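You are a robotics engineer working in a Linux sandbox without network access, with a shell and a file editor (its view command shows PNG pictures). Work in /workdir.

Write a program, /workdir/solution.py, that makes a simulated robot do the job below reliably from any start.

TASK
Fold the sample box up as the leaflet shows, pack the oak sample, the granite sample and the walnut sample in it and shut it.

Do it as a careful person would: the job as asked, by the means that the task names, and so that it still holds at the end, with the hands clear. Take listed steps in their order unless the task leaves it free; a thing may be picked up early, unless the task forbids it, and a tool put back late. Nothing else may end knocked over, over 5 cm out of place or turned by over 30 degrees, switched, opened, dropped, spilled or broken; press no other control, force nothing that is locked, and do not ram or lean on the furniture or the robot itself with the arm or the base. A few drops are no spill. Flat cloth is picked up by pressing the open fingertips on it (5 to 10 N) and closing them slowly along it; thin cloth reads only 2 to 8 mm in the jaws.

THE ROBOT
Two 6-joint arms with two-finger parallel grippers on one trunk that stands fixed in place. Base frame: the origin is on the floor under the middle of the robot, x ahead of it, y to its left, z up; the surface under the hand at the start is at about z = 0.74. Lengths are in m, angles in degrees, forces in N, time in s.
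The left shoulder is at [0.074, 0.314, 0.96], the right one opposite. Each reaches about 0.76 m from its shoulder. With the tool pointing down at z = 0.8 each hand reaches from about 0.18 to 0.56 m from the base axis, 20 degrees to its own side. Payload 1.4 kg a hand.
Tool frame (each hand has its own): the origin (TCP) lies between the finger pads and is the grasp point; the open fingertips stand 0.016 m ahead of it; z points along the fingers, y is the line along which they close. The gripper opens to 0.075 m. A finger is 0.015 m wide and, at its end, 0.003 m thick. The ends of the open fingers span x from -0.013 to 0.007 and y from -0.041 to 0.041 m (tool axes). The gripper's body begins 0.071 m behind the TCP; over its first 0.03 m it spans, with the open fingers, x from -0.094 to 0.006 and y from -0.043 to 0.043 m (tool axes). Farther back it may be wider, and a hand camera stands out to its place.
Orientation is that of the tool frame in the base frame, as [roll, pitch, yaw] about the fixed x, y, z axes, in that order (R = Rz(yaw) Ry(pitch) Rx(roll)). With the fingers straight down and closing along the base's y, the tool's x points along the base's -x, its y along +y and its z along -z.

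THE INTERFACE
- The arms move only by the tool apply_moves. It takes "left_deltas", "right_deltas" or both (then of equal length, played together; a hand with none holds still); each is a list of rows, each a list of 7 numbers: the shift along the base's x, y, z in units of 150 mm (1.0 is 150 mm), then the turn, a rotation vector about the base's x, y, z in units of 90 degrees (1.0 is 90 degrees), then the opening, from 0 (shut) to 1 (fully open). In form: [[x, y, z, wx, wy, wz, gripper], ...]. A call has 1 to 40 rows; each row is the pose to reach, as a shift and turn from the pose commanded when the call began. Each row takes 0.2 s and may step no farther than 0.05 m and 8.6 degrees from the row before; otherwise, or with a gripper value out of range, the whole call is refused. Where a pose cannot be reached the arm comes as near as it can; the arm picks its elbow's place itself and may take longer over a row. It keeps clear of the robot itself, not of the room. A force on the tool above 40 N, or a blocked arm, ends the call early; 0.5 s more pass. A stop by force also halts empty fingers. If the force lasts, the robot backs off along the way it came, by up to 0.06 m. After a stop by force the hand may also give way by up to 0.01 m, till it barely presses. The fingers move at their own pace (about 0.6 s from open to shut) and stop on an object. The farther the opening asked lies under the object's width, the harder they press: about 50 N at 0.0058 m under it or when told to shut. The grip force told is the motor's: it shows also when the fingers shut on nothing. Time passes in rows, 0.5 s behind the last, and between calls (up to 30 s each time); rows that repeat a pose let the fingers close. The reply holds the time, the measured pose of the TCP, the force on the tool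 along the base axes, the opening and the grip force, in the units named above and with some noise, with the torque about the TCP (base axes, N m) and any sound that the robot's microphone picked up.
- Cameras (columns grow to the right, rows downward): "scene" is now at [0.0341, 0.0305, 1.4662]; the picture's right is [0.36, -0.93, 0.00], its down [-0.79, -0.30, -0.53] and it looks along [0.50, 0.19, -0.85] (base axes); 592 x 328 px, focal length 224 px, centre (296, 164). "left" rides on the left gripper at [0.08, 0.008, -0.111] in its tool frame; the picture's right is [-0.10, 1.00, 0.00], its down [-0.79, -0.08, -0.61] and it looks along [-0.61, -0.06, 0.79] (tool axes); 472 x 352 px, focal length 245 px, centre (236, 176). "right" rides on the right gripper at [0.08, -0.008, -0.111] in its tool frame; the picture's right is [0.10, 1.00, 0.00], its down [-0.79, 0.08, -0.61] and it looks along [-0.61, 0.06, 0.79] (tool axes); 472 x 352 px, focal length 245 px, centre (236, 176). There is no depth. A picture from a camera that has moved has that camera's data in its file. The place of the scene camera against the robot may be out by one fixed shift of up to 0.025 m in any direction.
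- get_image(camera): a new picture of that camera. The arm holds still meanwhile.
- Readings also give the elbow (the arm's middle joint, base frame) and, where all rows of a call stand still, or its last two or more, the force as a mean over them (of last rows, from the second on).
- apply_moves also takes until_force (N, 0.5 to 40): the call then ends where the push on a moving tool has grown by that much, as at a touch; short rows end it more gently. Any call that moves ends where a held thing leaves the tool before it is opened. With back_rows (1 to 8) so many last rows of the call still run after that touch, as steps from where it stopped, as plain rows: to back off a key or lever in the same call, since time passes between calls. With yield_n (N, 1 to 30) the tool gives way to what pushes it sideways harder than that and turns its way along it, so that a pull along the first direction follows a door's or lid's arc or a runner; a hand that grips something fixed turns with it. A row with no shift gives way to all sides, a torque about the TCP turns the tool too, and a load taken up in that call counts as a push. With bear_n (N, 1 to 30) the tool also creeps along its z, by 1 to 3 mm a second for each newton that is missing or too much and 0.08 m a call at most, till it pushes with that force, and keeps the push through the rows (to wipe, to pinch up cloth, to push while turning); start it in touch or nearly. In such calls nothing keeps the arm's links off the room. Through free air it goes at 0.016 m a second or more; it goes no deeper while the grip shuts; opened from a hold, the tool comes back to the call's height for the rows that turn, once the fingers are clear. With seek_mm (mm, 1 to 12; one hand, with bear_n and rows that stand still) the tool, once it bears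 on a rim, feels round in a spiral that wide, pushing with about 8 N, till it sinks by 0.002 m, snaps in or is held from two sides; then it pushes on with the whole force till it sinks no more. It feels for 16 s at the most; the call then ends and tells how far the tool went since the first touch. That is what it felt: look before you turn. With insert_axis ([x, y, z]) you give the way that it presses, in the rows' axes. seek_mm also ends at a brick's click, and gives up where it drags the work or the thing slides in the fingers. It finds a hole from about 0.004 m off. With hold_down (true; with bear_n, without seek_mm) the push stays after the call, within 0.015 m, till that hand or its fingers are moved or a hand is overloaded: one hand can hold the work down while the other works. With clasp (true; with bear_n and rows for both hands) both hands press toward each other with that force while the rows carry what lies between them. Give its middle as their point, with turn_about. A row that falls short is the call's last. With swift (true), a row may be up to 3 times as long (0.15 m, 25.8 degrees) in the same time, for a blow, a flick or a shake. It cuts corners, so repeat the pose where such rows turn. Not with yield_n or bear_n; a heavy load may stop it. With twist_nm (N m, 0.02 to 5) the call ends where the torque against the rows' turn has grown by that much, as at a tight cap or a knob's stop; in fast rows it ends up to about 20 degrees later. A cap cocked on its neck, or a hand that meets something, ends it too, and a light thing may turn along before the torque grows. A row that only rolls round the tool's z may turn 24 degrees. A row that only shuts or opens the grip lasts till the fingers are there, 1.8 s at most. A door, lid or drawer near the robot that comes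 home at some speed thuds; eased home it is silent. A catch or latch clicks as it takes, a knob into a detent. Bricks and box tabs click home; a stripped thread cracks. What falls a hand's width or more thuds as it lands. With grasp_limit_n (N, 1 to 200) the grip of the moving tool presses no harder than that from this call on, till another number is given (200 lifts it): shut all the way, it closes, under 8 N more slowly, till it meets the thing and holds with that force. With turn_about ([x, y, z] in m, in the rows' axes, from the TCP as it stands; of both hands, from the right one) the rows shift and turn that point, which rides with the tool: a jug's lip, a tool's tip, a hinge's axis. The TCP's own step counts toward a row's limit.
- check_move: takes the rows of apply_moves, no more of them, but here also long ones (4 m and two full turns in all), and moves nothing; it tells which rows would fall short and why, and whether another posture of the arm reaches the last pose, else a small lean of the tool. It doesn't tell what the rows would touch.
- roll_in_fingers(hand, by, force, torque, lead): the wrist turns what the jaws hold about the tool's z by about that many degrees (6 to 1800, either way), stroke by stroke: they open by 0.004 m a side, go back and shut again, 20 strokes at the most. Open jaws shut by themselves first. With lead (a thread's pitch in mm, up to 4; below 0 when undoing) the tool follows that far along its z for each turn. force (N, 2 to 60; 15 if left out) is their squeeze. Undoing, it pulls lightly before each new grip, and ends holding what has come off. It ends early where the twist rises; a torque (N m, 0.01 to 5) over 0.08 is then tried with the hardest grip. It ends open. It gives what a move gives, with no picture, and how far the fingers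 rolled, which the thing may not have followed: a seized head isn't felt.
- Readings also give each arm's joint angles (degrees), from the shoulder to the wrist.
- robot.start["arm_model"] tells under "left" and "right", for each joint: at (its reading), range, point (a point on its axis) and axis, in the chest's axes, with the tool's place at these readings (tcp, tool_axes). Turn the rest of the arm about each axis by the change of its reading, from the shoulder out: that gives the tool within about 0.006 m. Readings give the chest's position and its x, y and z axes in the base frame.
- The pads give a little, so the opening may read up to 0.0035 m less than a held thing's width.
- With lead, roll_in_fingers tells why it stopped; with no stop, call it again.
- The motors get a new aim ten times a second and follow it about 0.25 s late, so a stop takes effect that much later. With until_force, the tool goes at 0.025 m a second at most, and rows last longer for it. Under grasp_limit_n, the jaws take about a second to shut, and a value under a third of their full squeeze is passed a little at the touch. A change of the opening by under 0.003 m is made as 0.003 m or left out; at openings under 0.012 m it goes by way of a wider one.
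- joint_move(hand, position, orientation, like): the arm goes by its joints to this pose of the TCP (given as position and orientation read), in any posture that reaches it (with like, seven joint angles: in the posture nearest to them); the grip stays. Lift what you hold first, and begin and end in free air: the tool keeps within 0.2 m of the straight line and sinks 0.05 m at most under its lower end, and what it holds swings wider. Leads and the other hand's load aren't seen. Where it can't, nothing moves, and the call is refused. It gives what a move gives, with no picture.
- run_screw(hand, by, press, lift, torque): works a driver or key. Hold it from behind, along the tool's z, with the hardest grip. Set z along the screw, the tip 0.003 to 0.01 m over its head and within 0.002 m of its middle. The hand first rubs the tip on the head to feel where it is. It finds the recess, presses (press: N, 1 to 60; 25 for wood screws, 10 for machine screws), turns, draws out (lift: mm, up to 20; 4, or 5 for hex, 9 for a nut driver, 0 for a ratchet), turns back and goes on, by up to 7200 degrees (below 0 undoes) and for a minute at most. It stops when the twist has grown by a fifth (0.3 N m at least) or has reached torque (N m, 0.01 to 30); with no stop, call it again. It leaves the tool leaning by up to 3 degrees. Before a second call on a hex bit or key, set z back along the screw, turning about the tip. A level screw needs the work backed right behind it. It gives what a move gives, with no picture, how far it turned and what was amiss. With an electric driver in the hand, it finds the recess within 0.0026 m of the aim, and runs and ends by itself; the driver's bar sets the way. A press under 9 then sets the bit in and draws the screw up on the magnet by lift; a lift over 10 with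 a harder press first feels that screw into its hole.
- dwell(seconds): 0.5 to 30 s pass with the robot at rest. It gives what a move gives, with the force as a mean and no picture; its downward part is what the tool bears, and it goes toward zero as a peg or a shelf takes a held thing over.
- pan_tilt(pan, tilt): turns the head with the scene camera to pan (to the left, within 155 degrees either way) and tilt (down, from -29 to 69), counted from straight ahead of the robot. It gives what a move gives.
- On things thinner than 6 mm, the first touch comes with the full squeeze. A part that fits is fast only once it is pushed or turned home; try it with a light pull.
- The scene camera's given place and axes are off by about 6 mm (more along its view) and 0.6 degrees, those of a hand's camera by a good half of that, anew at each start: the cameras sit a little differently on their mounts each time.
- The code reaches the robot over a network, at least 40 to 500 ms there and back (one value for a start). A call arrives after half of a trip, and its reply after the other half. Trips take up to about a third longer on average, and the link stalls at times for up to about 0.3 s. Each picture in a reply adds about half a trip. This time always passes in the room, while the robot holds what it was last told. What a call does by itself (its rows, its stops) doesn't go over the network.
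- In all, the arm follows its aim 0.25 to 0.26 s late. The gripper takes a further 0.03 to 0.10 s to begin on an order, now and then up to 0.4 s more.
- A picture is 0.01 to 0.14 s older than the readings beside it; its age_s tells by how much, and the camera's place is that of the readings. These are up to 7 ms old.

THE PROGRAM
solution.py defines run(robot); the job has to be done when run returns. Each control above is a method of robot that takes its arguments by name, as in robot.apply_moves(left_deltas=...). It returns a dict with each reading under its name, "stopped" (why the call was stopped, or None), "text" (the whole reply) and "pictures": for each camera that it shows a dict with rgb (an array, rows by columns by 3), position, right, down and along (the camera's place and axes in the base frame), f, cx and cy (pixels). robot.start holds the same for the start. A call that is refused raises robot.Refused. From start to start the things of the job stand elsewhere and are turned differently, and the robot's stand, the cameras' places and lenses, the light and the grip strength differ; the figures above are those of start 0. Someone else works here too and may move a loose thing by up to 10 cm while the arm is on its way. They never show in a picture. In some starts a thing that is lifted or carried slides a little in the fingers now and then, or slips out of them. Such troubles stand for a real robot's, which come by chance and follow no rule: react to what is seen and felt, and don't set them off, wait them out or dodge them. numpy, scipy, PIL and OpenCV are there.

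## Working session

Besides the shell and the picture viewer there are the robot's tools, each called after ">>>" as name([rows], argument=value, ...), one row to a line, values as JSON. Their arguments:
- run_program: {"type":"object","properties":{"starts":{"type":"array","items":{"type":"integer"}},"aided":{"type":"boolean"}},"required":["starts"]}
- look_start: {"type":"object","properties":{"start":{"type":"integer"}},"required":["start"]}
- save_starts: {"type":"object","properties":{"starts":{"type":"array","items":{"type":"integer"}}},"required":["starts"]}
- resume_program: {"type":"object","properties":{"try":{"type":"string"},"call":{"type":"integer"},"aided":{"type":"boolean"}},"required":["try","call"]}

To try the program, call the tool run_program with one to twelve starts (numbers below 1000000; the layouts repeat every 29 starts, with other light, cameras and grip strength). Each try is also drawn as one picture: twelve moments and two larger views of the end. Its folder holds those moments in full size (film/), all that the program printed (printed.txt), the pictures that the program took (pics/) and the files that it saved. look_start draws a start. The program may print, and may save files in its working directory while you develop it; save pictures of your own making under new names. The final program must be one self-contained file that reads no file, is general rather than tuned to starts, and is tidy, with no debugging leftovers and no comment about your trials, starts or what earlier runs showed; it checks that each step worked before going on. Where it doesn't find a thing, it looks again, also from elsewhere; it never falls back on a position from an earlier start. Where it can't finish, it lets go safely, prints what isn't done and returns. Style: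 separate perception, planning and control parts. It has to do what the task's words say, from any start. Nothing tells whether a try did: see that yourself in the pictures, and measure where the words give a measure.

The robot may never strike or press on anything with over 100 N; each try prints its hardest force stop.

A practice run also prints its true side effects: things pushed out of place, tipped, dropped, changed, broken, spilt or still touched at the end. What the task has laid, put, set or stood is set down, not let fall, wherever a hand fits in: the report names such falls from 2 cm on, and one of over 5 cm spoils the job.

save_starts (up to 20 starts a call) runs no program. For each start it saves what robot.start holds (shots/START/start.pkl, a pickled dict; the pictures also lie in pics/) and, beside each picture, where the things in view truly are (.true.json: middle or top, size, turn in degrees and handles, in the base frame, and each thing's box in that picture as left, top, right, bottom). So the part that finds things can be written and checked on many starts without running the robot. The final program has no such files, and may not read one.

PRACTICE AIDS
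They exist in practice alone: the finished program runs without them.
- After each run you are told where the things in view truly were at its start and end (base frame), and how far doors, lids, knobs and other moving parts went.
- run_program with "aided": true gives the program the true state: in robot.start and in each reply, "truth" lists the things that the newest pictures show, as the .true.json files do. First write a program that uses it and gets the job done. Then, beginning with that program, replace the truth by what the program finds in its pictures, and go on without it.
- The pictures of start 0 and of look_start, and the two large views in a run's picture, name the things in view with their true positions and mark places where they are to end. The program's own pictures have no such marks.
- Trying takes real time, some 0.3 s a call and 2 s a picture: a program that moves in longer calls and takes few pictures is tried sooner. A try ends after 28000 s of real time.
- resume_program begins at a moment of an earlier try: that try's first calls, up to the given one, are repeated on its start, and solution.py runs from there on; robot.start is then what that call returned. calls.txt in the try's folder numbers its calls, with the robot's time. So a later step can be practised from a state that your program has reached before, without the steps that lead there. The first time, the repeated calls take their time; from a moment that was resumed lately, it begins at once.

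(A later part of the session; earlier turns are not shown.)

```bash
cd /workdir && cat dbg.py && cat prog/p6_job.py
```

```text
# ===== practice layer (not part of the final program) =====
import pickle, sys, types, time, traceback
np.set_printoptions(precision=1, suppress=True, linewidth=200)
TRUE={'front':'front wall','top':'wall top','inner':'inner wall','back':'back wall','lid':'lid','tuck':'lid flap',**{(k,s):f"{'left' if s>0 else 'right'} {n}" for s in (1,-1) for k,n in (('side','side'),('front ear','front ear'),('back ear','back ear'),('wing','lid wing'))}}
SHORT={k:(k[:2].upper() if isinstance(k,str) else ''.join(w[0] for w in k[0].split()).upper()+'+-'[k[1]<0]) for k in NAMES}
D=dict(n=0,truth={},step=0,gauge=np.zeros(2),shown={});FILM=[];STATES={};JOB=[None];LOG=open('log.txt','w');T0=time.time()
COST={}
class Late(Exception): pass
LIMIT=[3000,700];RETRY=False
def say(*a,loud=False):
    print(f"[{D['n']}]",*a,file=LOG,flush=True)
    if loud: print(f"[{D['n']}]",*a)
def wrapped(owner,name):
    def deco(f):
        old=owner[name] if isinstance(owner,dict) else getattr(owner,name)
        g=lambda *a,**k:f(old,*a,**k)
        if isinstance(owner,dict): owner[name]=g
        else: setattr(owner,name,g)
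    return deco
class Saver(pickle.Pickler):
    def persistent_id(s,o):
        if o is JOB[0].rig.robot: return 'robot'
        if isinstance(o,type) and globals().get(o.__name__) is o and o.__module__ in (__name__,'collections'): return o.__name__
def checkpoint():
    import io
    b=io.BytesIO();Saver(b).dump(JOB[0]);STATES[D['n']]=(b.getvalue(),copy.deepcopy(D))
def flush():
    pickle.dump(STATES,open('states.pkl','wb'));pickle.dump(FILM,open('film.pkl','wb'))
@wrapped(Rig,'call')
def _(old,s,control,**k):
    D['n']+=1
    if time.time()-T0>LIMIT[0] or time.time()-D.get('t',time.time())>LIMIT[1]: raise Late()
    t1=time.time()
    try: r=old(s,control,**k)
    except Halted as e: say('REFUSED',e,loud=True);raise
    c=COST.setdefault(control,[0,0]);c[0]+=1;c[1]=round(c[1]+time.time()-t1,1)
    if control=='check_move' and 'short' in r['text']: say('check:',r['text'][:150])
    ex=[l for l in r['text'].split('\n') if l and not l.startswith(('left_','right_','chest','head pan','clock','stops so far','left joints','right joints'))]
    if ex and control=='apply_moves': say('says:',' | '.join(ex)[:260],loud=bool(r['stopped']) or 'heard' in r['text'] or 'reach' in r['text'])
    if r.get('truth') and control=='get_image': D['truth'].update({t['name']:t for t in r['truth']})
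    if control=='get_image': FILM.append(dict(n=D['n'],cam=k['camera'],raw=r['pictures'][k['camera']],truth=r.get('truth')))
    return r
@wrapped(Rig,'picture')
def _(old,s,arm=None):
    p=old(s,arm);b=JOB[0].box
    FILM[-1].update(T=p.T.copy(),grey=p.grey,hands=[(a.T,a.width/1000,a.joints) for a in s.arms],box=(b.pose,dict(b.angles)),q=getattr(p,'q',None),mount=getattr(p,'mount',None),gauge=D['gauge'],step=D['step'])
    return p
def place(arm):
    B=JOB[0].box.pose
    if B is None: return ''
    return f"{arm.name[0]} tip {np.round(apply(inverse(B)@arm.T,[0,0,.016])*1000).astype(int)} err {np.round(B[:3,:3].T@(arm.T-arm.last.aim.T)[:3,3]*1000).astype(int)} {np.degrees(B[:3,:3].T@unspin(arm.T[:3,:3]@arm.last.aim.T[:3,:3].T)).round().astype(int)} F {np.round(B[:3,:3].T@arm.load[:3]).astype(int)} w{arm.width:.0f}/{arm.last.aim.width:.0f}"
def truths():
    out=''
    for k,n in TRUE.items():
        t=D['truth'].get('sample box '+n)
        if t and abs(t['now']-D['shown'].get(k,0))>1.4: D['shown'][k]=t['now'];out+=f" {SHORT[k]}={t['now']:.0f}"
    return out
PEEK=[]
@wrapped(Rig,'perform')
def _(old,s,arm,plan):
    for st in plan:
        old(s,arm,[st])
        if st.aims:
            if D['step'] in PEEK: s.picture()
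            say('   ',place(arm),truths() if D['step'] in PEEK else '')
def versus(box):
    t=D['truth'].get('sample box');out=f"at {box.pose[0,3]:.3f} {box.pose[1,3]:.3f} {heading(box.pose[:,0]):.0f}"
    if t:
        c=apply(frame(box,'floor'),[0,0,.0015])
        out+=f" off {(c[:2]-t['centre'][:2]-D['gauge'])*1000} {wrap(2*(heading(box.pose[:,0])-t['yaw']-90))/2:.1f} t{t['tilt']}"
    for k,n in TRUE.items():
        e=box.angles.get(k,0)+(box.angles.get('floor',0) if k=='back' else 0);t=D['truth'].get('sample box '+n)
        if t and (abs(t['now']-e)>4 or abs(t['now']-D['shown'].get(k,0))>2): D['shown'][k]=t['now'];out+=f" {SHORT[k]} {e:.0f}/{t['now']:.0f}"
        elif not t and abs(e-D['shown'].get(k,0))>2: D['shown'][k]=e;out+=f" {SHORT[k]} {e:.0f}"
    return out
@wrapped(globals(),'track_box')
def _(old,pictures,box,unsure={},reach=120):
    t=time.time();f=old(pictures,box,unsure,reach);FILM[-1].setdefault('tracks',[]).append(dict(count=len(pictures),box=tuple(box),unsure=unsure,reach=reach,got=tuple(f.box)))
    say(f'  track {f.found} {f.share:.2f} {time.time()-t:.1f}s');return f
@wrapped(globals(),'refit_box')
def _(old,pictures,box,slack,*a,**k):
    f=old(pictures,box,slack,*a,**k)
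    if slack==2: say(f'  hover {f.found} {f.share:.2f} {offset(inverse(box.pose)@f.box.pose)[[0,1,5]]}')
    return f
@wrapped(globals(),'calibrate_arm')
def _(old,*a):
    r=old(*a);say('calibration',len(a[1]),r and r[0],loud=r is None);return r
@wrapped(Job,'look')
def _(old,s,*a,**k):
    old(s,*a,**k);say('look',versus(s.box));checkpoint()
@wrapped(Rig,'back_off')
def _(old,s,arm):
    D['halts']=D.get('halts',0)+1;old(s,arm)
    if D['halts']>=HALTS: D['halts']=0;raise Late()
HALTS=3
@wrapped(Rig,'insist')
def _(old,s,arm):
    say('    before',place(arm));old(s,arm)
@wrapped(Job,'search')
def _(old,s,*a,**k):
    r=old(s,*a,**k);say('search',versus(s.box),loud=D['step']>0);return r
@wrapped(Pinch,'__init__')
def _(old,s,*a):
    old(s,*a);say(f'pinch {s.name} {s.start:.0f}->{s.top:.0f} anchor {s.anchor:.0f}')
@wrapped(Job,'get_ready')
def _(old,s):
    old(s);t=D['truth'].get('sample box')
    if t: D['gauge']=s.box.pose[:2,3]-t['centre'][:2]
    say('bench',np.round(np.array(s.bench)*1000),'gauge',D['gauge']*1000,'head',s.rig.head_error[0]*1000)
@wrapped(globals(),'match_sample')
def _(old,pictures,kind,near,reach,*a,**k):
    t0=time.time();S=old(pictures,kind,near,reach,*a,**k);o=f'  sample {kind} r{reach} {S.score:.2f} at {S.pose[:3,3]*1000-[0,0,740]} {time.time()-t0:.1f}s'
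    ts=[t for n,t in D['truth'].items() if n.endswith(' sample')]
    if ts:
        t=min(ts,key=lambda t:np.linalg.norm(t['centre'][:2]-S.pose[:2,3]))
        o+=f" {t['name'][:3]} off {(S.pose[:3,3]-[*(t['centre'][:2]+D['gauge']),t['foot_top_z'][0]])*1000} {wrap(2*(heading(S.pose[:,0])-t['yaw']-90))/2:.0f}"
    FILM[-1].setdefault('samples',[]).append((len(pictures),kind,near,reach,S.pose));say(o);return S
@wrapped(Rig,'perform_together')
def _(old,s,plans):
    for i in range(len(next(iter(plans.values())))):
        old(s,{a:p[i:i+1] for a,p in plans.items()})
        if D['step'] in PEEK: s.picture()
        say('   ',*[place(a) for a in plans],truths() if D['step'] in PEEK else '')
def noted(step):
    def f():
        try: return step()
        except Trouble as e:
            say('TROUBLE',e,[f'{x.name}:{x.lineno}' for x in traceback.extract_tb(e.__traceback__) if x.name not in ('_','<lambda>','f')][:6],loud=True);raise
    return f
STOP=99;EXTRA=None
def run(robot):
    if robot.start['clock']>0:
        import io
        _,n,states=min(pickle.load(open('/workdir/resume.pkl','rb')),key=lambda e:abs(e[0]-robot.start['clock']));STATES.update({k:v for k,v in states.items() if k<=n});blob,d=states[n];D.update(d);D['t']=time.time()
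        class Loader(pickle.Unpickler):
            def persistent_load(s,i): return robot if i=='robot' else globals()[i]
        job=JOB[0]=Loader(io.BytesIO(blob)).load()
        if not hasattr(job,'packed'): job.packed=[]
    else: job=JOB[0]=Job(Rig(robot))
    steps=job.steps();marks=[]
    try:
        while D['step']<min(len(steps),STOP):
            D['t']=time.time();checkpoint();say('STEP',D['step'],steps[D['step']][0],f'{time.time()-T0:.0f}s');marks.append(f"{D['step']}@{D['n']}")
            f=noted(steps[D['step']][1]);job.attempt(f) if RETRY else f();D['step']+=1
        checkpoint()
        D['t']=time.time()
        if EXTRA: EXTRA(job)
        job.withdraw();say('DONE',loud=True)
    except Trouble as e: say('GAVE UP in',D['step'],e,loud=True)
    except Late: say('LATE in',D['step'],loud=True)
    finally: flush();say(COST);print(' '.join(marks),f'{time.time()-T0:.0f}s')
# ---------------------------------------------------------------------------------------------
# The job. Each step begins with what is known of the box, and looks at what it has done.
# ---------------------------------------------------------------------------------------------

ROLLED = {'front': 90, 'top': 90, 'inner': 90, ('side', 1): 91, ('side', -1): 91,
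          ('front ear', 1): 90, ('front ear', -1): 90}
SPRUNG = {'back': 45, 'lid': 40, 'tuck': 60}
SHUT = {'back': 88, 'lid': 92, 'tuck': 90}
FAINT, CLEAR = 0.22, 0.45


def sprung_back(top):
    """The angle at which a crease comes to rest after it has been bent to top."""
    return top * ramp(top, [90, 120, 160], [0.45, 0.52, 0.56])


class Job:
    def __init__(self, rig):
        self.rig, self.left, self.right = rig, rig.left, rig.right
        self.box, self.bench, self.holding, self.packed = Box(None, {}), None, False, []

    def steps(self):
        return [('finding the blank', self.get_ready),
                ('folding up the far side', self.fold_far_side),
                ('folding up the near side', self.fold_near_side),
                ('folding in the front ears', lambda: self.fold_ears('front ear')),
                ('rolling over the front wall', self.roll_front_wall),
                ('locking the front wall', self.lock_front_wall),
                ('folding in the back ears', lambda: self.fold_ears('back ear')),
                ('folding up the back wall', self.fold_back_wall),
                ('folding the wings and the tuck flap', self.fold_lid_flaps),
                ('setting the box out for packing', self.set_out),
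                ('packing the oak sample', lambda: self.pack('oak')),
                ('packing the granite sample', lambda: self.pack('granite')),
                ('packing the walnut sample', lambda: self.pack('walnut')),
                ('shutting the lid', self.shut)]

    # --- keeping track of the box ---

    def angle(self, name):
        return self.box.angles.get(name, 0)

    def headroom(self):
        """How high over the table the fingertips pass everything."""
        if self.box.pose is None:
            return 150
        top = 1000 * (np.concatenate(corners(self.box))[:, 2].max() - TABLE)
        return max(100, top + 45) + 15 * any(arm.laden() for arm in self.rig.arms)

    def park(self, *arms):
        for arm in arms:
            self.rig.park(arm, self.headroom())

    def search(self, unsure={}):
        """Looks all over the table for the box, with the head."""
        self.let_go()
        self.park(*self.rig.arms)
        for pan, tilt in HEAD_VIEWS:
            self.rig.call('pan_tilt', pan=pan, tilt=tilt)
            picture = self.rig.picture()
            fit = track_box([picture], find_box(picture, self.box.angles, unsure), unsure, 12)
            if convincing(fit) and (self.bench or find_bench(picture)):
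                self.box = fit.box
                return picture
        raise Trouble('the box is nowhere to be seen')

    def view(self, arm, plans):
        plan = self.rig.choose(arm, plans, self.headroom())
        self.rig.travel(arm, plan[0].aims[0], self.headroom())
        return self.rig.picture(arm)

    def look(self, unsure={}, u=0, other=None):
        """Looks at the box, about the point u of its middle line, and measures the unsure angles.

        other is a second guess: changed angles and their unsure ranges.
        """
        for _ in range(2):
            point, yaw = apply(self.box.pose, [u / 1000, 0, 0]), heading(self.box.pose[:, 0])
            pictures = [self.view(self.right, survey_views(self.right.chain, point, yaw + by))
                        for by in (90, 0)]
            fits = [track_box(pictures, bent(self.box, angles), ranges)
                    for angles, ranges in [({}, unsure)] + [other] * bool(other)]
            fit = max(fits, key=lambda f: f.found * f.share)
            if convincing(fit):
                self.box = fit.box
                return
            self.search(unsure)
        raise Trouble('the box does not look as it should')

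    def approach(self, arm, planner):
        """Brings the hand to the start of a plan, and makes sure that the box is still there."""
        sure = False
        for _ in range(4):
            plan = self.rig.choose(arm, planner(self.box), self.headroom())
            hover = plan[0].aims[0]
            self.rig.travel(arm, hover, max(self.headroom(), tip_height(hover) + 30))
            arm.trim()
            fit = refit_box([self.rig.picture(arm)], self.box, 2, (6, 4, 3, 2))
            if fit.share > 0.4 and apart(fit.box.pose, self.box.pose)[0] < 6:
                return moved(plan, fit.box.pose @ inverse(self.box.pose))
            if sure:
                return plan
            before = self.box.pose
            if arm is self.left:
                self.park(arm)
            self.look()
            sure = apart(before, self.box.pose)[0] < 6
        raise Trouble('the box keeps moving')

    def work(self, planner):
        """Carries out a plan with the right hand, and tells whether it went to its end."""
        plan = self.approach(self.right, planner)
        try:
            self.rig.perform(self.right, plan)
        except Halted:
            self.rig.back_off(self.right)
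            return False
        return True

    # --- getting ready ---

    def calibrate(self, arm, point, slack):
        pictures = []
        for view in CALIBRATION_VIEWS[arm.name]:
            for plan in calibration_views(arm.chain, point, view):
                if arm.chain.follows([plan[0].aims[0].T], arm.last.q):
                    self.rig.travel(arm, plan[0].aims[0])
                    pictures.append(self.rig.picture(arm))
                    break
        self.park(arm)
        return calibrate_arm(arm.nominal, pictures, self.box, slack)

    def get_ready(self):
        """Finds the blank and the bench, and calibrates the right arm and the head on the blank."""
        self.search()
        before = self.box.pose
        result = self.calibrate(self.right, before[:3, 3], 20)
        picture = self.search()
        if result is None or apart(before, self.box.pose)[0] > 8:
            raise Trouble('the right hand sees the blank unclearly')
        offsets, self.box = result
        self.right.correct(offsets)
        self.rig.head_error = picture.error(fit_camera(picture, self.box, 40).cameras[0])
        picture.correct(self.rig.head_error)
        self.bench = find_bench(picture)
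        if self.bench is None:
            raise Trouble('the edges of the table are not seen')

    def calibrate_left(self):
        self.park(self.right)
        result = self.calibrate(self.left, apply(self.box.pose, [0.13, 0, 0]), 0.7)
        before = self.box.pose
        self.look()
        if result is None or apart(before, self.box.pose)[0] > 5:
            raise Trouble('the left hand sees the box unclearly')
        self.left.correct(result[0])

    # --- placing and holding the box ---

    def slide_to(self, goal, slack=15):
        for _ in range(4):
            distance, angle = apart(self.box.pose, goal)
            if distance < slack and angle < 6:
                return
            self.let_go()
            planner = drag_plans if self.angle('floor') > 10 else slide_plans
            if self.work(lambda box: planner(box, goal)):
                self.box = Box(goal, self.box.angles)
            self.look()
        raise Trouble('the box does not slide to its place')

    def hold_lid(self):
        if self.left.mount is None:
            self.calibrate_left()
        if not self.holding:
            plan = self.approach(self.left, lambda box: hold_plans(self.left.chain, box))
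            self.holding = True
            self.rig.perform(self.left, plan)

    def let_go(self):
        if self.holding:
            self.holding = False
            self.rig.move({self.left: [lifted(self.left.last.aim, h) for h in (0, 30)]}, 15)
            self.park(self.left)

    # --- folding ---

    def fold_flap(self, name, top, enough, middle, flip, u):
        """Overbends a flap, pass by pass, till it stays up far enough.

        middle is the place along its crease, flip the camera's side and u where to look.
        """
        for count in range(9):
            start = self.angle(name)
            if start >= enough:
                return
            pinch = Pinch(name, start, top, count % 3 if start < 9 else 0)
            self.work(lambda box: pinch.plans(box, middle, flip))
            unsure = {name: (pinch.start - 6, max(start, sprung_back(pinch.top)) + 25)}
            if pinch.top > 90:
                unsure.update({ear: (-45, 10) for ear in NAMES if PANELS[ear].parent == name})
            self.look(unsure, u)
            if start > enough - 12:
                top += 2
        if self.angle(name) < enough - 4:
            raise Trouble('a flap does not stay up')

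    def fold_far_side(self):
        """The side is first raised where the blank lies, to have a handle for sliding it."""
        self.fold_flap(('side', -1), 132, 56, 0, -1, 0)
        self.slide_to(place_for_sides(self.bench), 25)
        self.fold_flap(('side', -1), 157, 84, 0, -1, 0)

    def fold_near_side(self):
        self.slide_to(place_for_sides(self.bench), 25)
        self.fold_flap(('side', 1), 157, 84, 0, 1, 0)

    def fold_ears(self, kind):
        self.slide_to(place_for_walls(self.bench))
        self.hold_lid()
        for name in (kind, 1), (kind, -1):
            for top in (158, 162, 166, 170):
                start = self.angle(name)
                if start < 76:
                    self.work(lambda box: ear_plans(self.right.chain, box, name, top))
                    self.look({name: (start - 10, 115), ('side', name[1]): (75, 100)},
                              40 if kind == 'back ear' else -40)
            if self.angle(name) < 76:
                raise Trouble('an ear does not stay in')

    def raise_front_wall(self):
        self.slide_to(place_for_walls(self.bench))
        self.hold_lid()
        for _ in range(3):
            if self.angle('top') + self.angle('inner') > 25:
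                return
            self.work(lambda box: front_plans(box, raise_plan))
            self.box = bent(self.box, {'front': 45, 'top': 42, 'inner': 3})
            self.look({'front': (0, 66), 'top': (0, 66)}, -50, ({'top': 0}, {'front': (0, 66)}))
        raise Trouble('the front wall does not stay up')

    def roll_front_wall(self):
        self.raise_front_wall()
        self.rig.sounds = ''
        for _ in range(4):
            self.work(lambda box: front_plans(box, roll_plan))
            self.box = bent(self.box, {'front': 55, 'top': 45})
            self.look({'front': (36, 72), 'top': (21, 66), 'inner': (0, 75)}, -30, (ROLLED, {}))
            if self.angle('front') > 80:
                return
        raise Trouble('the inner wall does not stay in')

    def lock_front_wall(self):
        self.hold_lid()
        for count, aside in enumerate((0, 0, 40, -40)):
            if count and 'click' not in self.rig.sounds:
                self.work(seat_plans)
            if 'click' not in self.rig.sounds:
                self.work(lambda box: click_plans(box, aside))
        self.look()
        if 'click' not in self.rig.sounds:
            raise Trouble('the tabs do not click home')

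    def fold_back_wall(self):
        """Leaves the lid flat on the table, with the tray tipped up on the creased back wall."""
        self.let_go()
        for top in (92, 92, 96):
            if self.angle('floor') > 28:
                return
            self.work(lambda box: back_wall_plans(box, top))
            self.box = bent(self.box, {'floor': 40, 'back': 0})
            self.look({'floor': (0, 60)}, 110, ({'floor': 0, 'back': 40}, {'back': (0, 60)}))
        if self.angle('floor') <= 28:
            raise Trouble('the back wall does not stay up')

    def fold_lid_flaps(self):
        self.slide_to(place_for_walls(self.bench), 18)
        for s in (1, -1):
            self.fold_flap(('wing', s), 166, 90, 208, s, 200)
        self.fold_flap('tuck', 120, 55, 30, 1, 240)

    def set_out(self):
        """Sets the tray on its floor where both hands reach it."""
        goal = place_for_packing(self.bench)
        for _ in range(4):
            distance, angle = apart(self.box.pose, goal)
            if distance < 22 and angle < 8 and self.angle('floor') < 4:
                return
            opening = self.angle('floor') + self.angle('back')
            if self.work(lambda box: carry_plans(box, goal)):
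                self.box = Box(goal, self.box.angles)
            self.box = bent(self.box, {'floor': 0, 'back': opening})
            self.look({'back': (20, 60)}, 40, ({'floor': opening, 'back': 0}, {'floor': (20, 60)}))
        raise Trouble('the box does not stand where it should')

    # --- packing and shutting ---

    def only(self, arm):
        """Takes the other hand out of the way."""
        self.park(self.left if arm is self.right else self.right)
        return arm

    def peer(self, point, asides=(0, 30, -30)):
        """A close picture of a point, in which the samples that are packed are blotted out."""
        arm = self.only(self.left if point[1] > 0 else self.right)
        picture = self.view(arm, sample_views(arm.chain, point, asides))
        for sample in self.packed:
            picture.cover(picture.free, apply(self.box.pose @ sample, SAMPLE_CORNERS), 0)
        return picture

    def locate(self, name, points):
        """Looks about one point after the other. What may be the sample gets a second look."""
        kind, best = name if name == 'oak' else MATERIAL[name], Sample(None, FAINT)
        for point in points:
            first = self.peer(point)
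            guess = find_sample(first, kind, point)
            if guess.score > best.score and at_hand(guess.pose[:3, 3]):
                pictures = [first, self.peer(guess.pose[:3, 3], (35, -35, 20, -20, 0))]
                sample = match_sample(pictures, kind, guess.pose, 30, span(0, 6, 3),
                                      range(-BOARD, 25, 3), 0.002)
                best = max(best, sample, key=lambda s: s.score)
            if best.score > CLEAR:
                break
        if best.pose is None:
            raise Trouble(f'the {name} sample is nowhere to be seen')
        return best.pose

    def hand_for(self, sample):
        """The hand that takes a sample most easily and can also put it in."""
        def first(plans):
            return next((plan for plan in plans if within_reach(arm.chain, arm.last.q, plan)), None)

        for most, arm in itertools.product((1, 3, 6, 10, 20), (self.right, self.left)):
            plan = first(pick_plans(arm.chain, self.box, sample, most))
            if plan and first(put_plans(arm.chain, self.box, held_pose(plan, sample), self.packed)):
                return self.only(arm)
        raise Trouble('neither hand reaches the sample')

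    def pick_up(self, arm, material, sample):
        """Returns where the sample lies in the tool frame, or None if it has not been taken."""
        plan = self.rig.choose(arm, pick_plans(arm.chain, self.box, sample), self.headroom())
        self.rig.travel(arm, plan[0].aims[0], self.headroom())
        arm.trim()
        seen = match_sample([self.rig.picture(arm)], material, sample, 24, span(0, 8, 2), pull=0.008)
        if seen.score < FAINT or apart(seen.pose, sample)[0] > 14:
            return None
        *take, lift = moved(plan, seen.pose @ inverse(sample))
        self.rig.perform(arm, take)
        if not arm.laden():
            self.rig.back_off(arm)
            return None
        self.rig.perform(arm, [lift])
        return held_pose(plan, sample)

    def put_in(self, arm, material, held):
        """Sets the sample down in the tray, and returns how it is seen there."""
        plan = self.approach(arm, lambda box: put_plans(arm.chain, box, held, self.packed))
        self.rig.perform(arm, plan)
        place = plan[1].aims[0].T @ held
        place = on_table(*place[:2, 3], heading(place[:, 0]), place[2, 3])
        return match_sample([self.peer(place[:3, 3])], material, place, 30, span(0, 15, 3), pull=0.002)

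    def pack(self, name):
        """A sample that has been moved or has slipped is first sought where it was last."""
        last = []
        for _ in range(7):
            sample = self.locate(name, last + SEARCH_POINTS)
            if not in_tray(self.box, sample):
                arm = self.hand_for(sample)
                try:
                    held = self.pick_up(arm, MATERIAL[name], sample)
                    sample, score = (sample, 0) if held is None else self.put_in(arm, MATERIAL[name], held)
                except Halted:
                    sample, score = arm.T, 0
                    self.rig.back_off(arm)
                    self.park(self.left)
                    self.look({'back': (0, 60)}, 40)
                if score < FAINT or not in_tray(self.box, sample):
                    last = [np.r_[sample[:2, 3], TABLE]]
                    continue
            self.packed.append(inverse(self.box.pose) @ sample)
            return
        raise Trouble(f'the {name} sample does not get into the tray')

    def shut(self):
        for _ in range(4):
            self.only(self.right)
            plans = {self.right: self.approach(self.right, tuck_plans),
                     self.left: self.rig.choose(self.left, lid_plans(self.box), self.headroom())}
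            self.rig.travel(self.left, plans[self.left][0].aims[0], self.headroom())
            try:
                self.rig.perform_together(plans)
            except Halted:
                for arm in plans:
                    self.rig.back_off(arm)
            self.park(self.left)
            self.box = bent(self.box, SPRUNG)
            self.look({'back': (25, 90), 'lid': (0, 90)}, 0, (SHUT, {'lid': (66, 96)}))
            if self.angle('back') > 80 and self.angle('back') + self.angle('lid') > 174:
                return
        raise Trouble('the lid does not stay shut')

    # --- trouble ---

    def withdraw(self):
        """Lets go of everything and takes the hands away."""
        self.let_go()
        self.park(*self.rig.arms)

    def attempt(self, step):
        """Does a step. After trouble it clears the view, looks anew and tries again."""
        for left in (2, 1, 0):
            try:
                return step()
            except Trouble:
                if not left:
                    raise
                self.withdraw()
                if self.bench:
                    self.look()


def run(robot):
    job = Job(Rig(robot))
    steps = job.steps()
    try:
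        while steps:
            job.attempt(steps[0][1])
            del steps[0]
    except Trouble as trouble:
        print(f'Stopped because {trouble}. Not done: ' + ', '.join(what for what, _ in steps) + '.')
    try:
        job.withdraw()
    except Trouble as trouble:
        print(f'The hands are not parked, because {trouble}.')
```

```bash
cd /workdir && cat prog/p4_plan.py
```

```text
# ---------------------------------------------------------------------------------------------
# Planning: each planner yields plans, best first. A plan is a list of strokes that begins and
# ends in free air. An aim tells the tool's pose, its opening and the load that it is to exert.
# ---------------------------------------------------------------------------------------------

NOTHING = np.zeros(3)
HARDEST = 200
Aim = namedtuple('Aim', 'T width force torque', defaults=(NOTHING, NOTHING))
Stroke = namedtuple('Stroke', 'aims step hold squeeze exact', defaults=(25, 1, HARDEST, False))
ramp = np.interp


def attitude(yaw=0, lean=0, pitch=0):
    """The hand pointing down: lean rolls it about its x, pitch points it away from its camera."""
    return turn(Z, yaw) @ turn(X, lean) @ turn(Y, -pitch) @ DOWN


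def pointing(point, bearing, lean):
    """The hand at a point, leaning so that it points along a bearing, its camera to the side."""
    return pose(point) @ turn(Z, bearing) @ turn(Y, -lean) @ attitude(90)


def tilted(chain, T, deg, about=None):
    """A pose tilted about a point so that the hand comes nearer to the shoulder."""
    about = T[:3, 3] if about is None else about
    return turn(np.cross(Z, chain.inward(T)), deg, 1000 * about) @ T


def tips(T, width=0, force=NOTHING, torque=NOTHING, finger=0):
    """The aim that puts the middle of the fingertips at T, or the inner face of one finger."""
    tool = T @ shift(0, -finger * width / 2, -TIP)
    return Aim(tool, width, force, torque + np.cross(T[:3, 3] - tool[:3, 3], force))


def lifted(aim, height):
    return Aim(up(aim.T, height), aim.width)


def loaded(aim, share):
    return aim._replace(force=share * aim.force, torque=share * aim.torque)


def moved(plan, T):
    return [stroke._replace(aims=[aim._replace(T=T @ aim.T) for aim in stroke.aims]) for stroke in plan]


def within_reach(chain, q, plan):
    """The harder a plan presses, the farther it has to keep the joints from their stops."""
    aims = [aim for stroke in plan for aim in stroke.aims]
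    room = np.radians(3 + 0.2 * max(np.linalg.norm(aim.force) for aim in aims))
    return chain.follows([aim.T for aim in aims], q, room)


def tip_height(aim):
    return 1000 * (apply(aim.T, [0, 0, TIP / 1000])[2] - TABLE)


def aloft(chain, q, aim, height):
    """An aim above the given one with the fingertips at least so high over the table."""
    T = up(aim.T, max(0, height - tip_height(aim)))
    for pull, tilt in ((0, 0), (20, 0), (40, 0), (60, 10), (90, 15), (120, 25), (160, 30)):
        over = tilted(chain, pose(pull / 1000 * chain.inward(T)) @ T, tilt)
        if chain.follows([over], q):
            return Aim(over, aim.width)
    return Aim(aim.T, aim.width)


# --- looking ---

PARK = {'left': pose([0.26, 0.3, 1.0]) @ attitude(),
        'right': pose([0.27, -0.46, 1.0]) @ attitude(-37)}
CAMERA = np.array([0.08, 0, -0.111])
HEAD_VIEWS = [(-25, 55), (-10, 60), (-40, 50), (-25, 66), (0, 50)]
# Tool poses for calibration, from the point looked at: x, y, z, yaw, lean and pitch.
CALIBRATION_VIEWS = {
    'right': [(-60, 0, 260, 0, 0, -8), (-60, 0, 130, 0, 0, 0), (-30, -130, 100, 0, 55, 25),
              (-60, -50, 100, -40, -10, 10), (0, 40, 140, -85, 0, 0), (0, 60, 250, -80, 0, -5),
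              (-20, 110, 110, 0, -50, 30), (60, -30, 130, 30, 10, 30), (20, 0, 150, 10, 25, 5),
              (0, -60, 140, 85, 0, 0), (-20, -70, 250, 75, 0, -5)],
    'left': [(-60, 180, 220, -60, 0, 10), (-40, 130, 140, -60, 0, 25), (-60, 100, 110, -90, 0, 30),
             (-60, 100, 100, -140, 35, 0), (0, 140, 130, -100, 20, 35), (40, 130, 110, -50, 0, 45),
             (-100, 80, 120, -20, -30, 15), (-100, 60, 100, 0, -35, 10), (20, 130, 110, 30, -45, 0)]}


def calibration_views(chain, point, view):
    T = pose(point) @ shift(*view[:3]) @ attitude(*view[3:])
    for pull in (0, 0.03, 0.06, 0.09):
        yield [Stroke([Aim(pose(pull * chain.inward(T)) @ T, OPEN)])]


def survey_views(chain, point, bearing, height=370):
    """Views of a point from high up, looking along a bearing or against it, the jaws shut."""
    for tilt, aside in itertools.product((0, 8, 16, 24, 32), (0, 20, -20)):
        own = chain.bearing(pose(point))
        for yaw in sorted((bearing + aside, bearing + aside + 180), key=lambda a: abs(wrap(a - own))):
            camera = pose(point) @ turn(Z, yaw) @ shift(-0.4 * height, 0, height) @ attitude(pitch=-8)
            yield [Stroke([Aim(tilted(chain, camera @ pose(-CAMERA), tilt, point), 0)])]


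# --- folding a flap that hangs on a panel on the table ---

class Pinch:
    """Folds a flap by closing the jaws across its crease.

    One finger is the anchor: it presses the panel on the table. The other catches the flap's edge
    and drives it up and over, while the hand leans so that the edge does not have to slide. At
    last the driving fingertip bears on the flap's face, as far from the crease as it can.
    """
    MOST_LEAN = 32

    def __init__(self, name, start, wanted, dip=0):
        panel = PANELS[name]
        self.name, self.dip, self.flat = name, dip, start < 9
        self.start = 0 if self.flat else start
        self.outward = np.cross(Z, panel.axis)
        self.width = max((np.array(panel.outline) - panel.about[:2]) @ self.outward[:2])
        self.anchor = min(70 - 3 * self.flat - self.width * cos(self.start), 67)
        self.top = next((a for a in np.arange(self.start, wanted) if self.barred(a)), wanted)

    def edge(self, angle, inset=0):
        """Where the flap's edge, or a point inside it, lies from the anchor's tip."""
        along = self.width - inset
        return np.array([self.anchor + along * cos(angle) + 1.5 * sin(angle),
                         along * sin(angle) - 1.5 - 1.5 * cos(angle)])

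    def sticking_lean(self, angle):
        edge, depth = self.edge(min(angle, 125)), max(self.edge(self.start)[1], 0)
        return heading(edge) - np.degrees(np.arcsin(depth / np.linalg.norm(edge))) - self.dip

    def lean(self, angle):
        bearing = min(heading(self.edge(max(angle, 120), 8)), self.MOST_LEAN)
        least = ramp(angle, [0, 30, max(70, self.start), 120], [-10, 0, 0, bearing])
        return np.clip(self.sticking_lean(angle), least, bearing)

    def barred(self, angle):
        """Whether the edge would jam on the driving finger, or the flap would lift the anchor."""
        lean = self.lean(angle)
        jams = self.sticking_lean(angle) > self.MOST_LEAN + 2 and angle - lean < 45
        return jams or self.flat and angle >= 50 or angle > 132 and self.anchor < 0.9 * self.width

    def gap(self, angle):
        lean = self.lean(angle)
        points = self.edge(angle, np.linspace(0, self.width, 200)).T - [0, 2.5 * sin(lean)]
        between = points @ [-sin(lean), cos(lean)] >= 0
        between[0] = True
        return (points @ [cos(lean), sin(lean)])[between].max()

    def plans(self, box, middle, flip):
        """middle is the place along the crease; flip tells on which side the camera is."""
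        panel = PANELS[self.name]
        for side, pitch, along in itertools.product((flip, -flip), (0, 10, 20, 30), (0, -20, -40)):
            at = np.array(panel.about) * [1, 1, 0] + (middle + along) * np.abs(panel.axis)
            crease = box.pose @ pose(at / 1000, np.c_[panel.axis, self.outward, Z])
            yield self.plan(crease, side, pitch)

    def plan(self, crease, flip, pitch):
        def jaws(lean, width, press=0, push=0, torque=0, height=0):
            T = (crease @ shift(0, -self.anchor - 2.5, 3 + height) @ turn(X, lean)
                 @ attitude(90 - 90 * flip, 0, pitch) @ shift(-7 * np.sign(pitch), 2.5 * flip))
            return tips(T, width, -press * Z - push * crease[:3, 1], torque * crease[:3, 0], -flip)

        def at(angle, lead, share=1, torque=0):
            lean, gap = self.lean(angle), self.gap(angle)
            press, push = ramp(lean, [20, 32], [26, 23]), ramp(lean, [20, 32], [5, 3])
            aim = jaws(lean, gap - min(lead, 2.5) * (angle > 100), share * press, share * push, torque)
            return aim._replace(width=np.clip(gap - lead, 0, OPEN))

        first, last, torque = self.lean(self.start), self.lean(self.top / 2), -0.3 * self.flat
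        angles = np.linspace(self.start, self.top, min(int((self.top - self.start) / 4.5) + 2, 22))[1:]
        early = [a for a in angles if a - self.lean(a) < 62]
        late = angles[len(early):]
        fold = [at(a, 12, torque=ramp(a, [0, 15, 70], [0, 0.2, 0])) for a in early]
        fold += [at(a, ramp(a, [late[0], late[0] + 25], [12, 2.5]),
                    torque=-0.3 * max(sin(a - 90 - self.lean(a)), 0)) for a in late]
        back = [at(a, 0, share) for a, share in
                zip(np.linspace(self.top, self.top / 2, 8)[1:], np.linspace(0.9, 0.4, 7))]
        landing = [jaws(first, OPEN, press) for press in (0, 2, 4, 5, 6, 9, 14, 20)]
        pressing = jaws(first, OPEN, 26, torque=torque)
        catch = [pressing._replace(width=70), pressing._replace(width=65),
                 at(self.start, 12, torque=torque)]
        return [Stroke([jaws(first, OPEN, height=55), jaws(first, OPEN, height=8), *landing,
                        pressing], 12),
                Stroke(catch, hold=4, squeeze=18 if self.flat else 12),
                Stroke([*fold, *fold[-1:] * 3, *back, jaws(last, OPEN, 8), jaws(last, OPEN),
                        jaws(last, OPEN, height=55)], squeeze=20)]


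# --- holding and moving the box ---

def place_for_sides(bench):
    """Both side walls lie clear of the robot's body and of the other things."""
    y = min(bench.right + 0.14, bench.shirt - 0.34)
    return on_table(ramp(y, [-0.47, -0.42], [0.375, 0.395]), y, 48)


def place_for_walls(bench):
    """The lid points to the left hand, and the inner wall overhangs the table's right edge."""
    y = min(bench.right + 0.145, bench.shirt - 0.33)
    x, yaw = (ramp(y, [-0.47, -0.42, -0.37], at) for at in ([0.36, 0.38, 0.39], [75, 83, 89]))
    return on_table(max(x, bench.front + 0.11), y, yaw)


def place_for_packing(bench):
    """Both hands reach the tray."""
    return on_table(max(0.35, bench.front + 0.07), min(bench.shirt - 0.12, -0.16), 90)


def hold_plans(chain, box):
    """Presses the lid on the table with the shut fingers, leaning out of the other hand's way."""
    point = apply(box.pose, [0.258, 0, 0.004])
    for lean, aside in ((40, 20), (40, 10), (44, 10), (44, 0)):
        T = pointing(point, chain.bearing(pose(point)) - aside, lean)
        yield [Stroke([tips(up(T, 70)), tips(up(T, 8)), tips(T), tips(T, force=-18 * Z)], 15)]


def take_strokes(grip, width=30):
    return [Stroke([tips(up(grip @ shift(z=-50), 20), width), tips(grip @ shift(z=-50), width),
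                    tips(grip, width)]),
            Stroke([tips(grip, w) for w in (width / 2, 0)], hold=4)]


def leave_strokes(grip, width=30):
    return [Stroke([tips(grip, w) for w in np.linspace(0, width, 5)[1:]], hold=2),
            Stroke([tips(grip @ shift(z=-60), width)])]


def slide_plans(box, goal):
    """Takes the box by its far side wall and slides it to a pose.

    It is turned a little short of its goal, so that the lid sweeps clear of the other things.
    """
    yaw, outward = heading(box.pose[:, 0]), 35 * cos(box.angles['side', -1])
    for short, pitch in itertools.product((0.03, 0), (0, -15, 15, -30)):
        grip = shift(30, -101.5 - outward, 22) @ attitude(pitch=pitch)
        x, y = goal[:2, 3] - [0, short]
        way = [on_table(x, y, yaw), on_table(x, y, heading(goal[:, 0])), goal]
        yield [*take_strokes(box.pose @ grip, 50),
               Stroke([tips(up(T @ grip, 1)) for T in way], 12, 2), *leave_strokes(goal @ grip, 50)]


def tray_grip(box, tipped):
    """The grip on the far side wall when the tray is tipped so far about its back crease."""
    return box.pose @ turn(Y, tipped, BACK_CREASE) @ shift(-10, -101.5, 16) @ attitude(pitch=35)


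def twisted(box, deg, about):
    return Box(box.pose @ turn(Z, deg, about), box.angles)


def back_wall_plans(box, top):
    """Creases the back wall by tipping the tray up over the lid, and lets it come back.

    Meanwhile the box is twisted on the table as far as the hand needs it.
    """
    def tipping(angle, twist, share=1):
        now = twisted(start, twist, BACK_CREASE)
        return tips(tray_grip(now, angle), 0, -3 * share * Z,
                    0.3 * share * min(angle / 20, 1) * now.pose[:3, 1])

    twists = itertools.product((0, 5, 10, 15, 20), (0, 10, 20, 30, 40), (0, 5, 10, 15))
    for first, most, last in sorted(twists, key=lambda t: 2 * t[0] + t[1] + 2 * t[2]):
        start, tipped = twisted(box, -first, (-10, -101.5, 0)), box.angles.get('floor', 0)
        there = [tipping(a, (first + most) * a / top) for a in np.linspace(tipped, top, 24)]
        back = [tipping((0.44 + 0.56 * s) * top, first + last + s * (most - last), s)
                for s in np.linspace(1, 0, 13)]
        yield [*take_strokes(tray_grip(start, tipped), 40), Stroke(there, hold=12),
               Stroke(back, hold=2), *leave_strokes(back[-1].T @ shift(z=TIP))]


def drag_plans(box, goal):
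    """Takes the tipped tray by its far side wall and drags the box to a pose, the lid down."""
    for twist in (0, 3, 5):
        first, last = (tray_grip(place, box.angles['floor'])
                       for place in (box, twisted(Box(goal, {}), twist, BACK_CREASE)))
        yield [*take_strokes(first, 40), Stroke([tips(last)], 12, 2), *leave_strokes(last)]


def carry_plans(box, goal):
    """Takes the tray by its far side wall, levels it and sets it down at a pose."""
    tipped, there = box.angles.get('floor', 0), Box(goal, {})
    for twist in (0, 5, 10, 15, 20):
        start = twisted(box, -twist, (-10, -101.5, 0))
        lower = [tips(tray_grip(start, a)) for a in np.linspace(tipped, min(tipped, 10), 6)]
        over = tips(up(tray_grip(there, min(tipped, 6)), 10))
        yield [*take_strokes(tray_grip(start, tipped), 40), Stroke(lower),
               Stroke([lifted(lower[-1], 6), over, tips(tray_grip(there, 0), force=-2 * Z)], 15, 2),
               *leave_strokes(tray_grip(there, 0))]


# --- the ears and the front wall ---

SEAT = 12


def ear_plans(chain, box, name, top):
    """One finger sweeps the ear inward and pinches it against its side wall.

    At first the finger slides toward the crease, so that its push does not turn the box.
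    """
    end, s = 1 if name[0] == 'back ear' else -1, name[1]
    start, wall = box.angles.get(name, 0), frame(box, ('side', s))
    crease = wall @ from_axes(np.array([end * 73.2, s * 127, 1.5]) / 1000,
                              [-end * X, np.cross(-s * Y, -end * X), -s * Y])
    finger = np.sign(crease[:3, 1] @ wall[:3, 2])

    def at(angle, tilt, clear=7, share=1):
        radius = ramp(angle, [0, 70, 110], [52, 38, 42])
        along = -radius * cos(angle) - 1.5 * sin(angle)
        inward = radius * sin(angle) - 1.5 * cos(angle) - ramp(angle, [60, 95], [6, 0])
        across = cos(angle) * ramp(clear, [0, 3], [angle < 90, 1])
        drag = ramp(angle - start, [0, 20, 70, 100], [0, 1.2, 1, 0])
        force = share * 0.026 * max(angle - start + 10, 0) * (
            sin(angle) * crease[:3, 0] + across * wall[:3, 2])
        force += share * drag * (cos(angle) * crease[:3, 0] - sin(angle) * wall[:3, 2])
        T = tilted(chain, crease @ shift(along - ramp(angle, [0, 70], [0, 7]), finger * inward), tilt)
        return tips(T, max(inward + 1.5 + clear, 4), force, finger=finger)

    for tilt in (0, 4, -4, 8, -8, 12, -12, 16, 20):
        first, last = at(start - 14, tilt, share=0), at(80, tilt, 8, 0)
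        back = zip(np.linspace(top - 10, 95, 6), np.linspace(0.8, 0, 6))
        yield [Stroke([lifted(first, 50), first]),
               Stroke([at(a, tilt, ramp(a, [110, 140], [7, 0])) for a in np.linspace(start, top, 22)],
                      hold=4),
               Stroke([*(at(a, tilt, -1.5, share) for a, share in back), last, lifted(last, 50)])]


def front_grip(box, u, z, lean=0, pitch=22):
    """The jaws across the front wall, with the camera toward the robot."""
    return box.pose @ shift(u, 0, z) @ attitude(-90, lean, ramp(lean, [-30, 0, 20], [2, 8, pitch]))


def front_point(angles, name, radius, depth=0):
    """The place (u, z) on a panel of the front so far from its crease and under its outer face."""
    face = frame(Box(np.eye(4), dict(zip(('front', 'top', 'inner'), angles))), name)
    return 1000 * apply(face, np.array([PANELS[name].about[0] - radius, 0, depth]) / 1000)[::2]


def front_force(box, angle, normal, along=0):
    """A force on a panel of the front that stands at an angle: on its face, and toward its root."""
    return box.pose[:3, :3] @ turn(Y, angle)[:3, :3] @ [along, 0, normal]


def front_plans(box, plan):
    for pitch, aside in ((22, 12), (28, 12), (28, 20), (34, 20), (34, 28)):
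        yield plan(Box(box.pose @ shift(y=aside), box.angles), pitch)


def raise_plan(box, pitch):
    """One finger lifts the front wall by the inner wall's edge, and overbends it so that it goes
    slack. The other then backs it just under its top, while the hand leans to crease it there."""
    moment, start = 0.28, box.angles.get('front', 0)

    def on_edge(front, normal, along, out=0, depth=20, steep=-2):
        angles = front, *np.minimum(0.3 * (front - start), 9) * np.ones(2)
        T = front_grip(box, *front_point(angles, 'inner', 48 + out),
                       min(22, 90 - sum(angles) - steep), pitch)
        return tips(T @ shift(z=depth), ramp(front, [6, 40], [OPEN, 30]),
                    front_force(box, sum(angles), normal, along), finger=-1)

    def backed(front, top, foot, head, steep=3, play=0):
        """foot and head are the shares of the full moment in the wall's two creases."""
        angles = front, top, 11 * head
        lean = 90 - sum(angles) - steep
        anchor = front_point(angles, 'front', WALL - 9, CARD + play / 2)
        width = (anchor - front_point(angles, 'inner', 48)) @ [cos(lean), sin(lean)]
        force = front_force(box, front, (foot - head) * moment / 0.049)
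        return tips(front_grip(box, *anchor, lean), width + play / 2, force,
                    (foot + 4 * head) / 5 * moment * box.pose[:3, 1], 1)

    first, free = on_edge(start, 0, 0, 15), backed(44, 42, 0, 0, 6, 24)
    lift = [on_edge(a, ramp(a - start, [0, 25, 65], [0, 1.5, 2.7]),
                    ramp(a, [0, 25, 45, 65], [5.5, 5, 2.5, 2]), 0, ramp(a, [45, 84], [20, 30]))
            for a in np.linspace(start, 84, 22)]
    deeper = [on_edge(70, 1.5, 1, 0, 32, 3), on_edge(58, 0.5, 0.5, 0, 34, 8),
              on_edge(58, 0.5, 1, 0, 61, 8)]
    bend = [backed(*state) for state in
            ((70, 10, 1, 0.6, 7, 8), (88, 13, 1.1, 1, 5, 2), (88, 26, 1, 1), (82, 38, 0.8, 1),
             (68, 54, 0.5, 1), (54, 70, 0.2, 1), (40, 86, 0, 1, 2))]
    return [Stroke([lifted(first, 70), first, on_edge(start, 0, 0), lift[0]], 15, 2),
            Stroke(lift + deeper, 8), Stroke(bend, 10, 4),
            Stroke([backed(42, 62, 0, 0.4), backed(44, 42, 0, 0, 6, 6), free], 10),
            Stroke([lifted(free, 80)])]


def roll_plan(box, pitch):
    """One finger pushes the creased inner wall over into the tray, and the jaws close the fold.

    The front wall has to stand upright against the ears, no more and no less, by the time the
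    inner wall comes down on them. The outer finger keeps it there.
    """
    def on_face(front, top, inner, radius, push, press, lean, gap=0, out=0):
        angles = front, max(top, box.angles['top']), max(inner, box.angles['inner'])
        u, z = front_point(angles, 'inner', radius, -out)
        T = front_grip(box, u, z, lean, pitch) @ shift(-7, -ramp(lean, [0, 20], [0, 3]))
        width = min((u + 78.5 + gap) / cos(lean) - ramp(lean, [0, 20], [0, 3]), 60)
        return tips(T, width, front_force(box, 90, push, press), finger=1)

    first = on_face(42, 42, 0, 32, 0, 0, 22, 150, 25)
    upright = [on_face(*state) for state in (
        (42, 42, 0, 32, 0, 0, 22, 150), (58, 46, 2, 32, 1.8, 0.4, 20, 100),
        (73, 53, 4, 32, 2.6, 1.3, 20, 60), (85, 61, 6, 33, 3, 2.4, 20, 24))]
    level = [on_face(87, 68, 8, 34, 2.4, 3.8, 18, 12), on_face(88, 78, 10, 35, 1.3, 6, 14, 3)]
    down = [on_face(89, 88, 13, 36, 0.5, 8, 10), on_face(90, 96, 22, 37, 0.3, 9, 6),
            on_face(90, 96, 40, 38, 1, 8, 3),
            tips(front_grip(box, -63, SEAT), 31, front_force(box, 90, 1.2, 6))]
    shut = [tips(front_grip(box, -73.1, SEAT), w, front_force(box, 90, 1, 3)) for w in (11, 0)]
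    return [Stroke([lifted(first, 50), first]), Stroke(upright, 8, exact=True),
            Stroke(level, 6, exact=True), Stroke(down, 6, exact=True), Stroke(shut, 3, 4),
            *seat_strokes(box)]


def seat_strokes(box):
    """With the rolled wall lightly in the jaws, pushes down, so that the tabs find their slots."""
    high, low = front_grip(box, -73.1, SEAT), front_grip(box, -73.1, 5)
    push = [tips(high, 0, -16 * Z)] * 4 + [tips(low, 0, -16 * Z)] * 3
    return [Stroke(push + [tips(low)], 4, 1, 14), *leave_strokes(low, 70)]


def seat_plans(box):
    yield take_strokes(front_grip(box, -73.1, SEAT), 50) + seat_strokes(box)


def click_plans(box, aside):
    """Presses on the top of the rolled wall, so that its tabs go home."""
    T = box.pose @ shift(-72, aside, 54) @ attitude(-30)
    yield [Stroke([tips(up(T, 40)), tips(T)], 12),
           *(Stroke([tips(T, force=-press * Z)], hold=3) for press in (8, 16, 28)),
           Stroke([tips(T), tips(up(T, 40))])]



# --- packing ---

SEARCH_POINTS = [np.array([x, y, TABLE]) for x in (0.6, 0.45, 0.3)
                 for y in (0.15, 0.35, -0.05, -0.25, -0.45)]


def at_hand(point):
    """Whether a point is near enough to a shoulder to be looked at closely."""
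    return np.hypot(point[0] - 0.06, abs(point[1]) - 0.3) < 0.74


def sample_views(chain, point, asides):
    """Views in which a point lies well clear of the fingers, as steep as they can be."""
    for slant, aside in itertools.product((20, 28, 34, 40, 46, 52, 57), asides):
        camera = (pose(point) @ turn(Z, chain.bearing(pose(point)) + aside)
                  @ shift(-300 * sin(slant) / cos(slant), 0, 300) @ attitude(pitch=slant - 16))
        yield [Stroke([Aim(camera @ pose(-CAMERA), 0)])]


def fouls(box, T, lowest):
    """Whether the gripper's body or the camera would touch the box or come too near the table."""
    middle, rays = T @ shift(z=-120), 1.05 * (BULK + [0, 0, 0.12])
    return (depths(inverse(middle) @ frames(box), rays).min() < 1
            or apply(T, BULK)[:, 2].min() < TABLE + lowest / 1000)


def hovering(chain, aim, height):
    return Aim(pose(height / 3000 * chain.inward(aim.T)) @ up(aim.T, height), aim.width)


def pick_plans(chain, box, sample, most=20):
    """Takes a sample across its width, in ways that are no more awkward than most.

    Far out, the hand is also turned and leant toward the shoulder, and the jaws square the sample.
    """
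    def awkward(way):
        (skew, short), pitch, lean = way
        return (skew / 16) ** 2 + (short / 16) ** 2 + (pitch / 20 - 1) ** 2 + (lean / 6) ** 2

    off = wrap(2 * (chain.bearing(sample) - heading(sample[:, 0]))) / 2
    foot, side = pose(sample[:3, 3]) @ turn(Z, chain.bearing(sample) - off), np.sign(off)
    skews = [*itertools.product((0, 8, 15), (0, 10, 20)), (22, 5), (22, 15), (30, 8), (35, 10)]
    ways = itertools.product(skews, (0, 10, 20, 27, 34, 40, 45, 48), (0, 5, 10, 14))
    for (skew, short), pitch, lean in sorted((w for w in ways if awkward(w) <= most), key=awkward):
        T = (foot @ shift(-short, 0, 2 + 25 * sin(lean) + 7 * sin(pitch))
             @ attitude(side * skew, side * lean, pitch))
        around, shut = tips(T, min(63 + skew / 2, OPEN)), tips(T)
        if chain.spans(shut.T) and not fouls(box, shut.T, 34 if skew < 20 else 22):
            yield [Stroke([hovering(chain, around, 60), lifted(around, 28)]), Stroke([around], 8, 2),
                   Stroke([shut], hold=3), Stroke([lifted(shut, 15), hovering(chain, shut, 60)], 12)]


def held_pose(plan, sample):
    """Where a sample lies in the tool frame once the jaws have squared it."""
    T = plan[1].aims[0].T
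    foot, normal = apply(inverse(T), sample[:3, 3]) * [1, 0, 1], unit(T[2, :3] * [1, 0, 1])
    return from_axes(foot, [np.cross(Y, normal), Y, normal])


def put_plans(chain, box, held, packed):
    """Sets a sample on the tray's floor beside those that are packed, or else on one of them.

    These are given in the box frame. If the hand has to be pitched otherwise than it was, the
    sample turns in the loosened jaws.
    """
    def taken(v):
        return any(abs(1000 * other[1, 3] - v) < 44 for other in packed)

    def awkward(way):
        v, u, _, change, lean = way
        return 30 * slots[v] + v / 19 + (u / 15) ** 2 + (change / 12) ** 2 + (lean / 6) ** 2

    slots = {v: taken(v) for v in (-57, 0, 57)}
    ways = itertools.product(slots, (-12, 0, 12, 24), (0, 180), (0, 8, -8, 16, -16, -24),
                             (0, 5, -5, 10, -10))
    for v, u, yaw, change, lean in sorted(ways, key=awkward):
        T = (box.pose @ shift(u, v, CARD + SAMPLE_SIZE[2] * slots[v]) @ turn(Z, yaw)
             @ turn(Y, -change) @ turn(X, lean) @ inverse(held))
        down, free = Aim(T, 0), Aim(T, 58)
        if chain.spans(T) and not fouls(box, T, 12):
            yield [Stroke([hovering(chain, down, 100), lifted(down, 70), lifted(down, 20)], 12),
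                   Stroke([down, Aim(T, 0, -5 * Z)], 5, 2, 20), Stroke([down, free], hold=4),
                   Stroke([lifted(free, 62), hovering(chain, free, 100)], 15)]


def in_tray(box, sample):
    """Whether a sample lies in the tray, clear of where the lid's flaps will go."""
    points = 1000 * apply(inverse(box.pose) @ sample, SAMPLE_CORNERS)
    return (points > [-64, -94, -10]).all() and (points < [80, 94, 48]).all()


# --- shutting: the two hands' plans have their strokes side by side ---

AJAR = 68


def lid_plans(box):
    """The left fingertips push the lid over, and down once the tuck flap is in."""
    def on_lid(back, lid, push, clear=3):
        face, total = frame(bent(box, {'back': back, 'lid': lid}), 'lid'), back + lid
        point = apply(face, np.array([ramp(total, [40, 110], [245, 225]), 0, -clear]) / 1000)
        lean = ramp(total, [40, 90, 160], [70, 65, last])
        return tips(pointing(point, heading(box.pose[:, 0]) - 180 + aside, lean), 0, push * face[:3, 2])

    back, lid = min(box.angles['back'], 82), min(box.angles.get('lid', 0), AJAR - 10)
    for aside, last in itertools.product((12, 20, 4, 28), (42, 48)):
        first = on_lid(back, lid, 0, 22)
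        behind = [Aim(first.T @ shift(z=-by), 0) for by in (70, 50)]
        upright = [on_lid(a, max(lid, (a - back) / 4), (a - back) / 30) for a in np.linspace(back, 82, 10)]
        over = [on_lid(ramp(a, [50, AJAR], [82, 88]), a, ramp(a, [50, AJAR], [1.4, 2.5]))
                for a in np.linspace(max(lid, 13), AJAR, 12)]
        yield [Stroke([lifted(behind[0], 30), behind[1], first]), Stroke(upright + over), Stroke([]),
               Stroke([on_lid(88, AJAR, push) for push in (2.5, 3, 4.5, 5)]),
               Stroke([on_lid(90, a, 8) for a in (72, 75, 78, 81)]), Stroke([]),
               Stroke([*(on_lid(90, a, 10) for a in (84, 87, 90)), on_lid(90, 90, 14)]),
               Stroke([on_lid(90, 90, 0), on_lid(90, 90, 0, 40)])]


def tuck_plans(box):
    """The right fingertips keep the box from sliding, then push the tuck flap in over the wall."""
    def at(u, z, lean, push=0):
        return tips(box.pose @ shift(u, 0, z) @ attitude(-90, lean), 0, push * (box.pose[:3, 0] + 0.4 * Z))

    stop = at(-82, 42, 35)
    yield [Stroke([Aim(up(stop.T @ shift(z=-30), 40), 0), Aim(stop.T @ shift(z=-12), 0), stop]),
           Stroke([]), Stroke([at(-108, 45, 35), at(-108, 56, 14)]),
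           Stroke([at(u, 56, 14, ramp(u, [-94, -84, -66], [0, 4, 6]))
                   for u in (-98, -92, -86, -82, -78, -74, -71, -68, -65)]),
           Stroke([]), Stroke([at(-80, 58, 14), at(-105, 75, 20)]), Stroke([]), Stroke([])]
```

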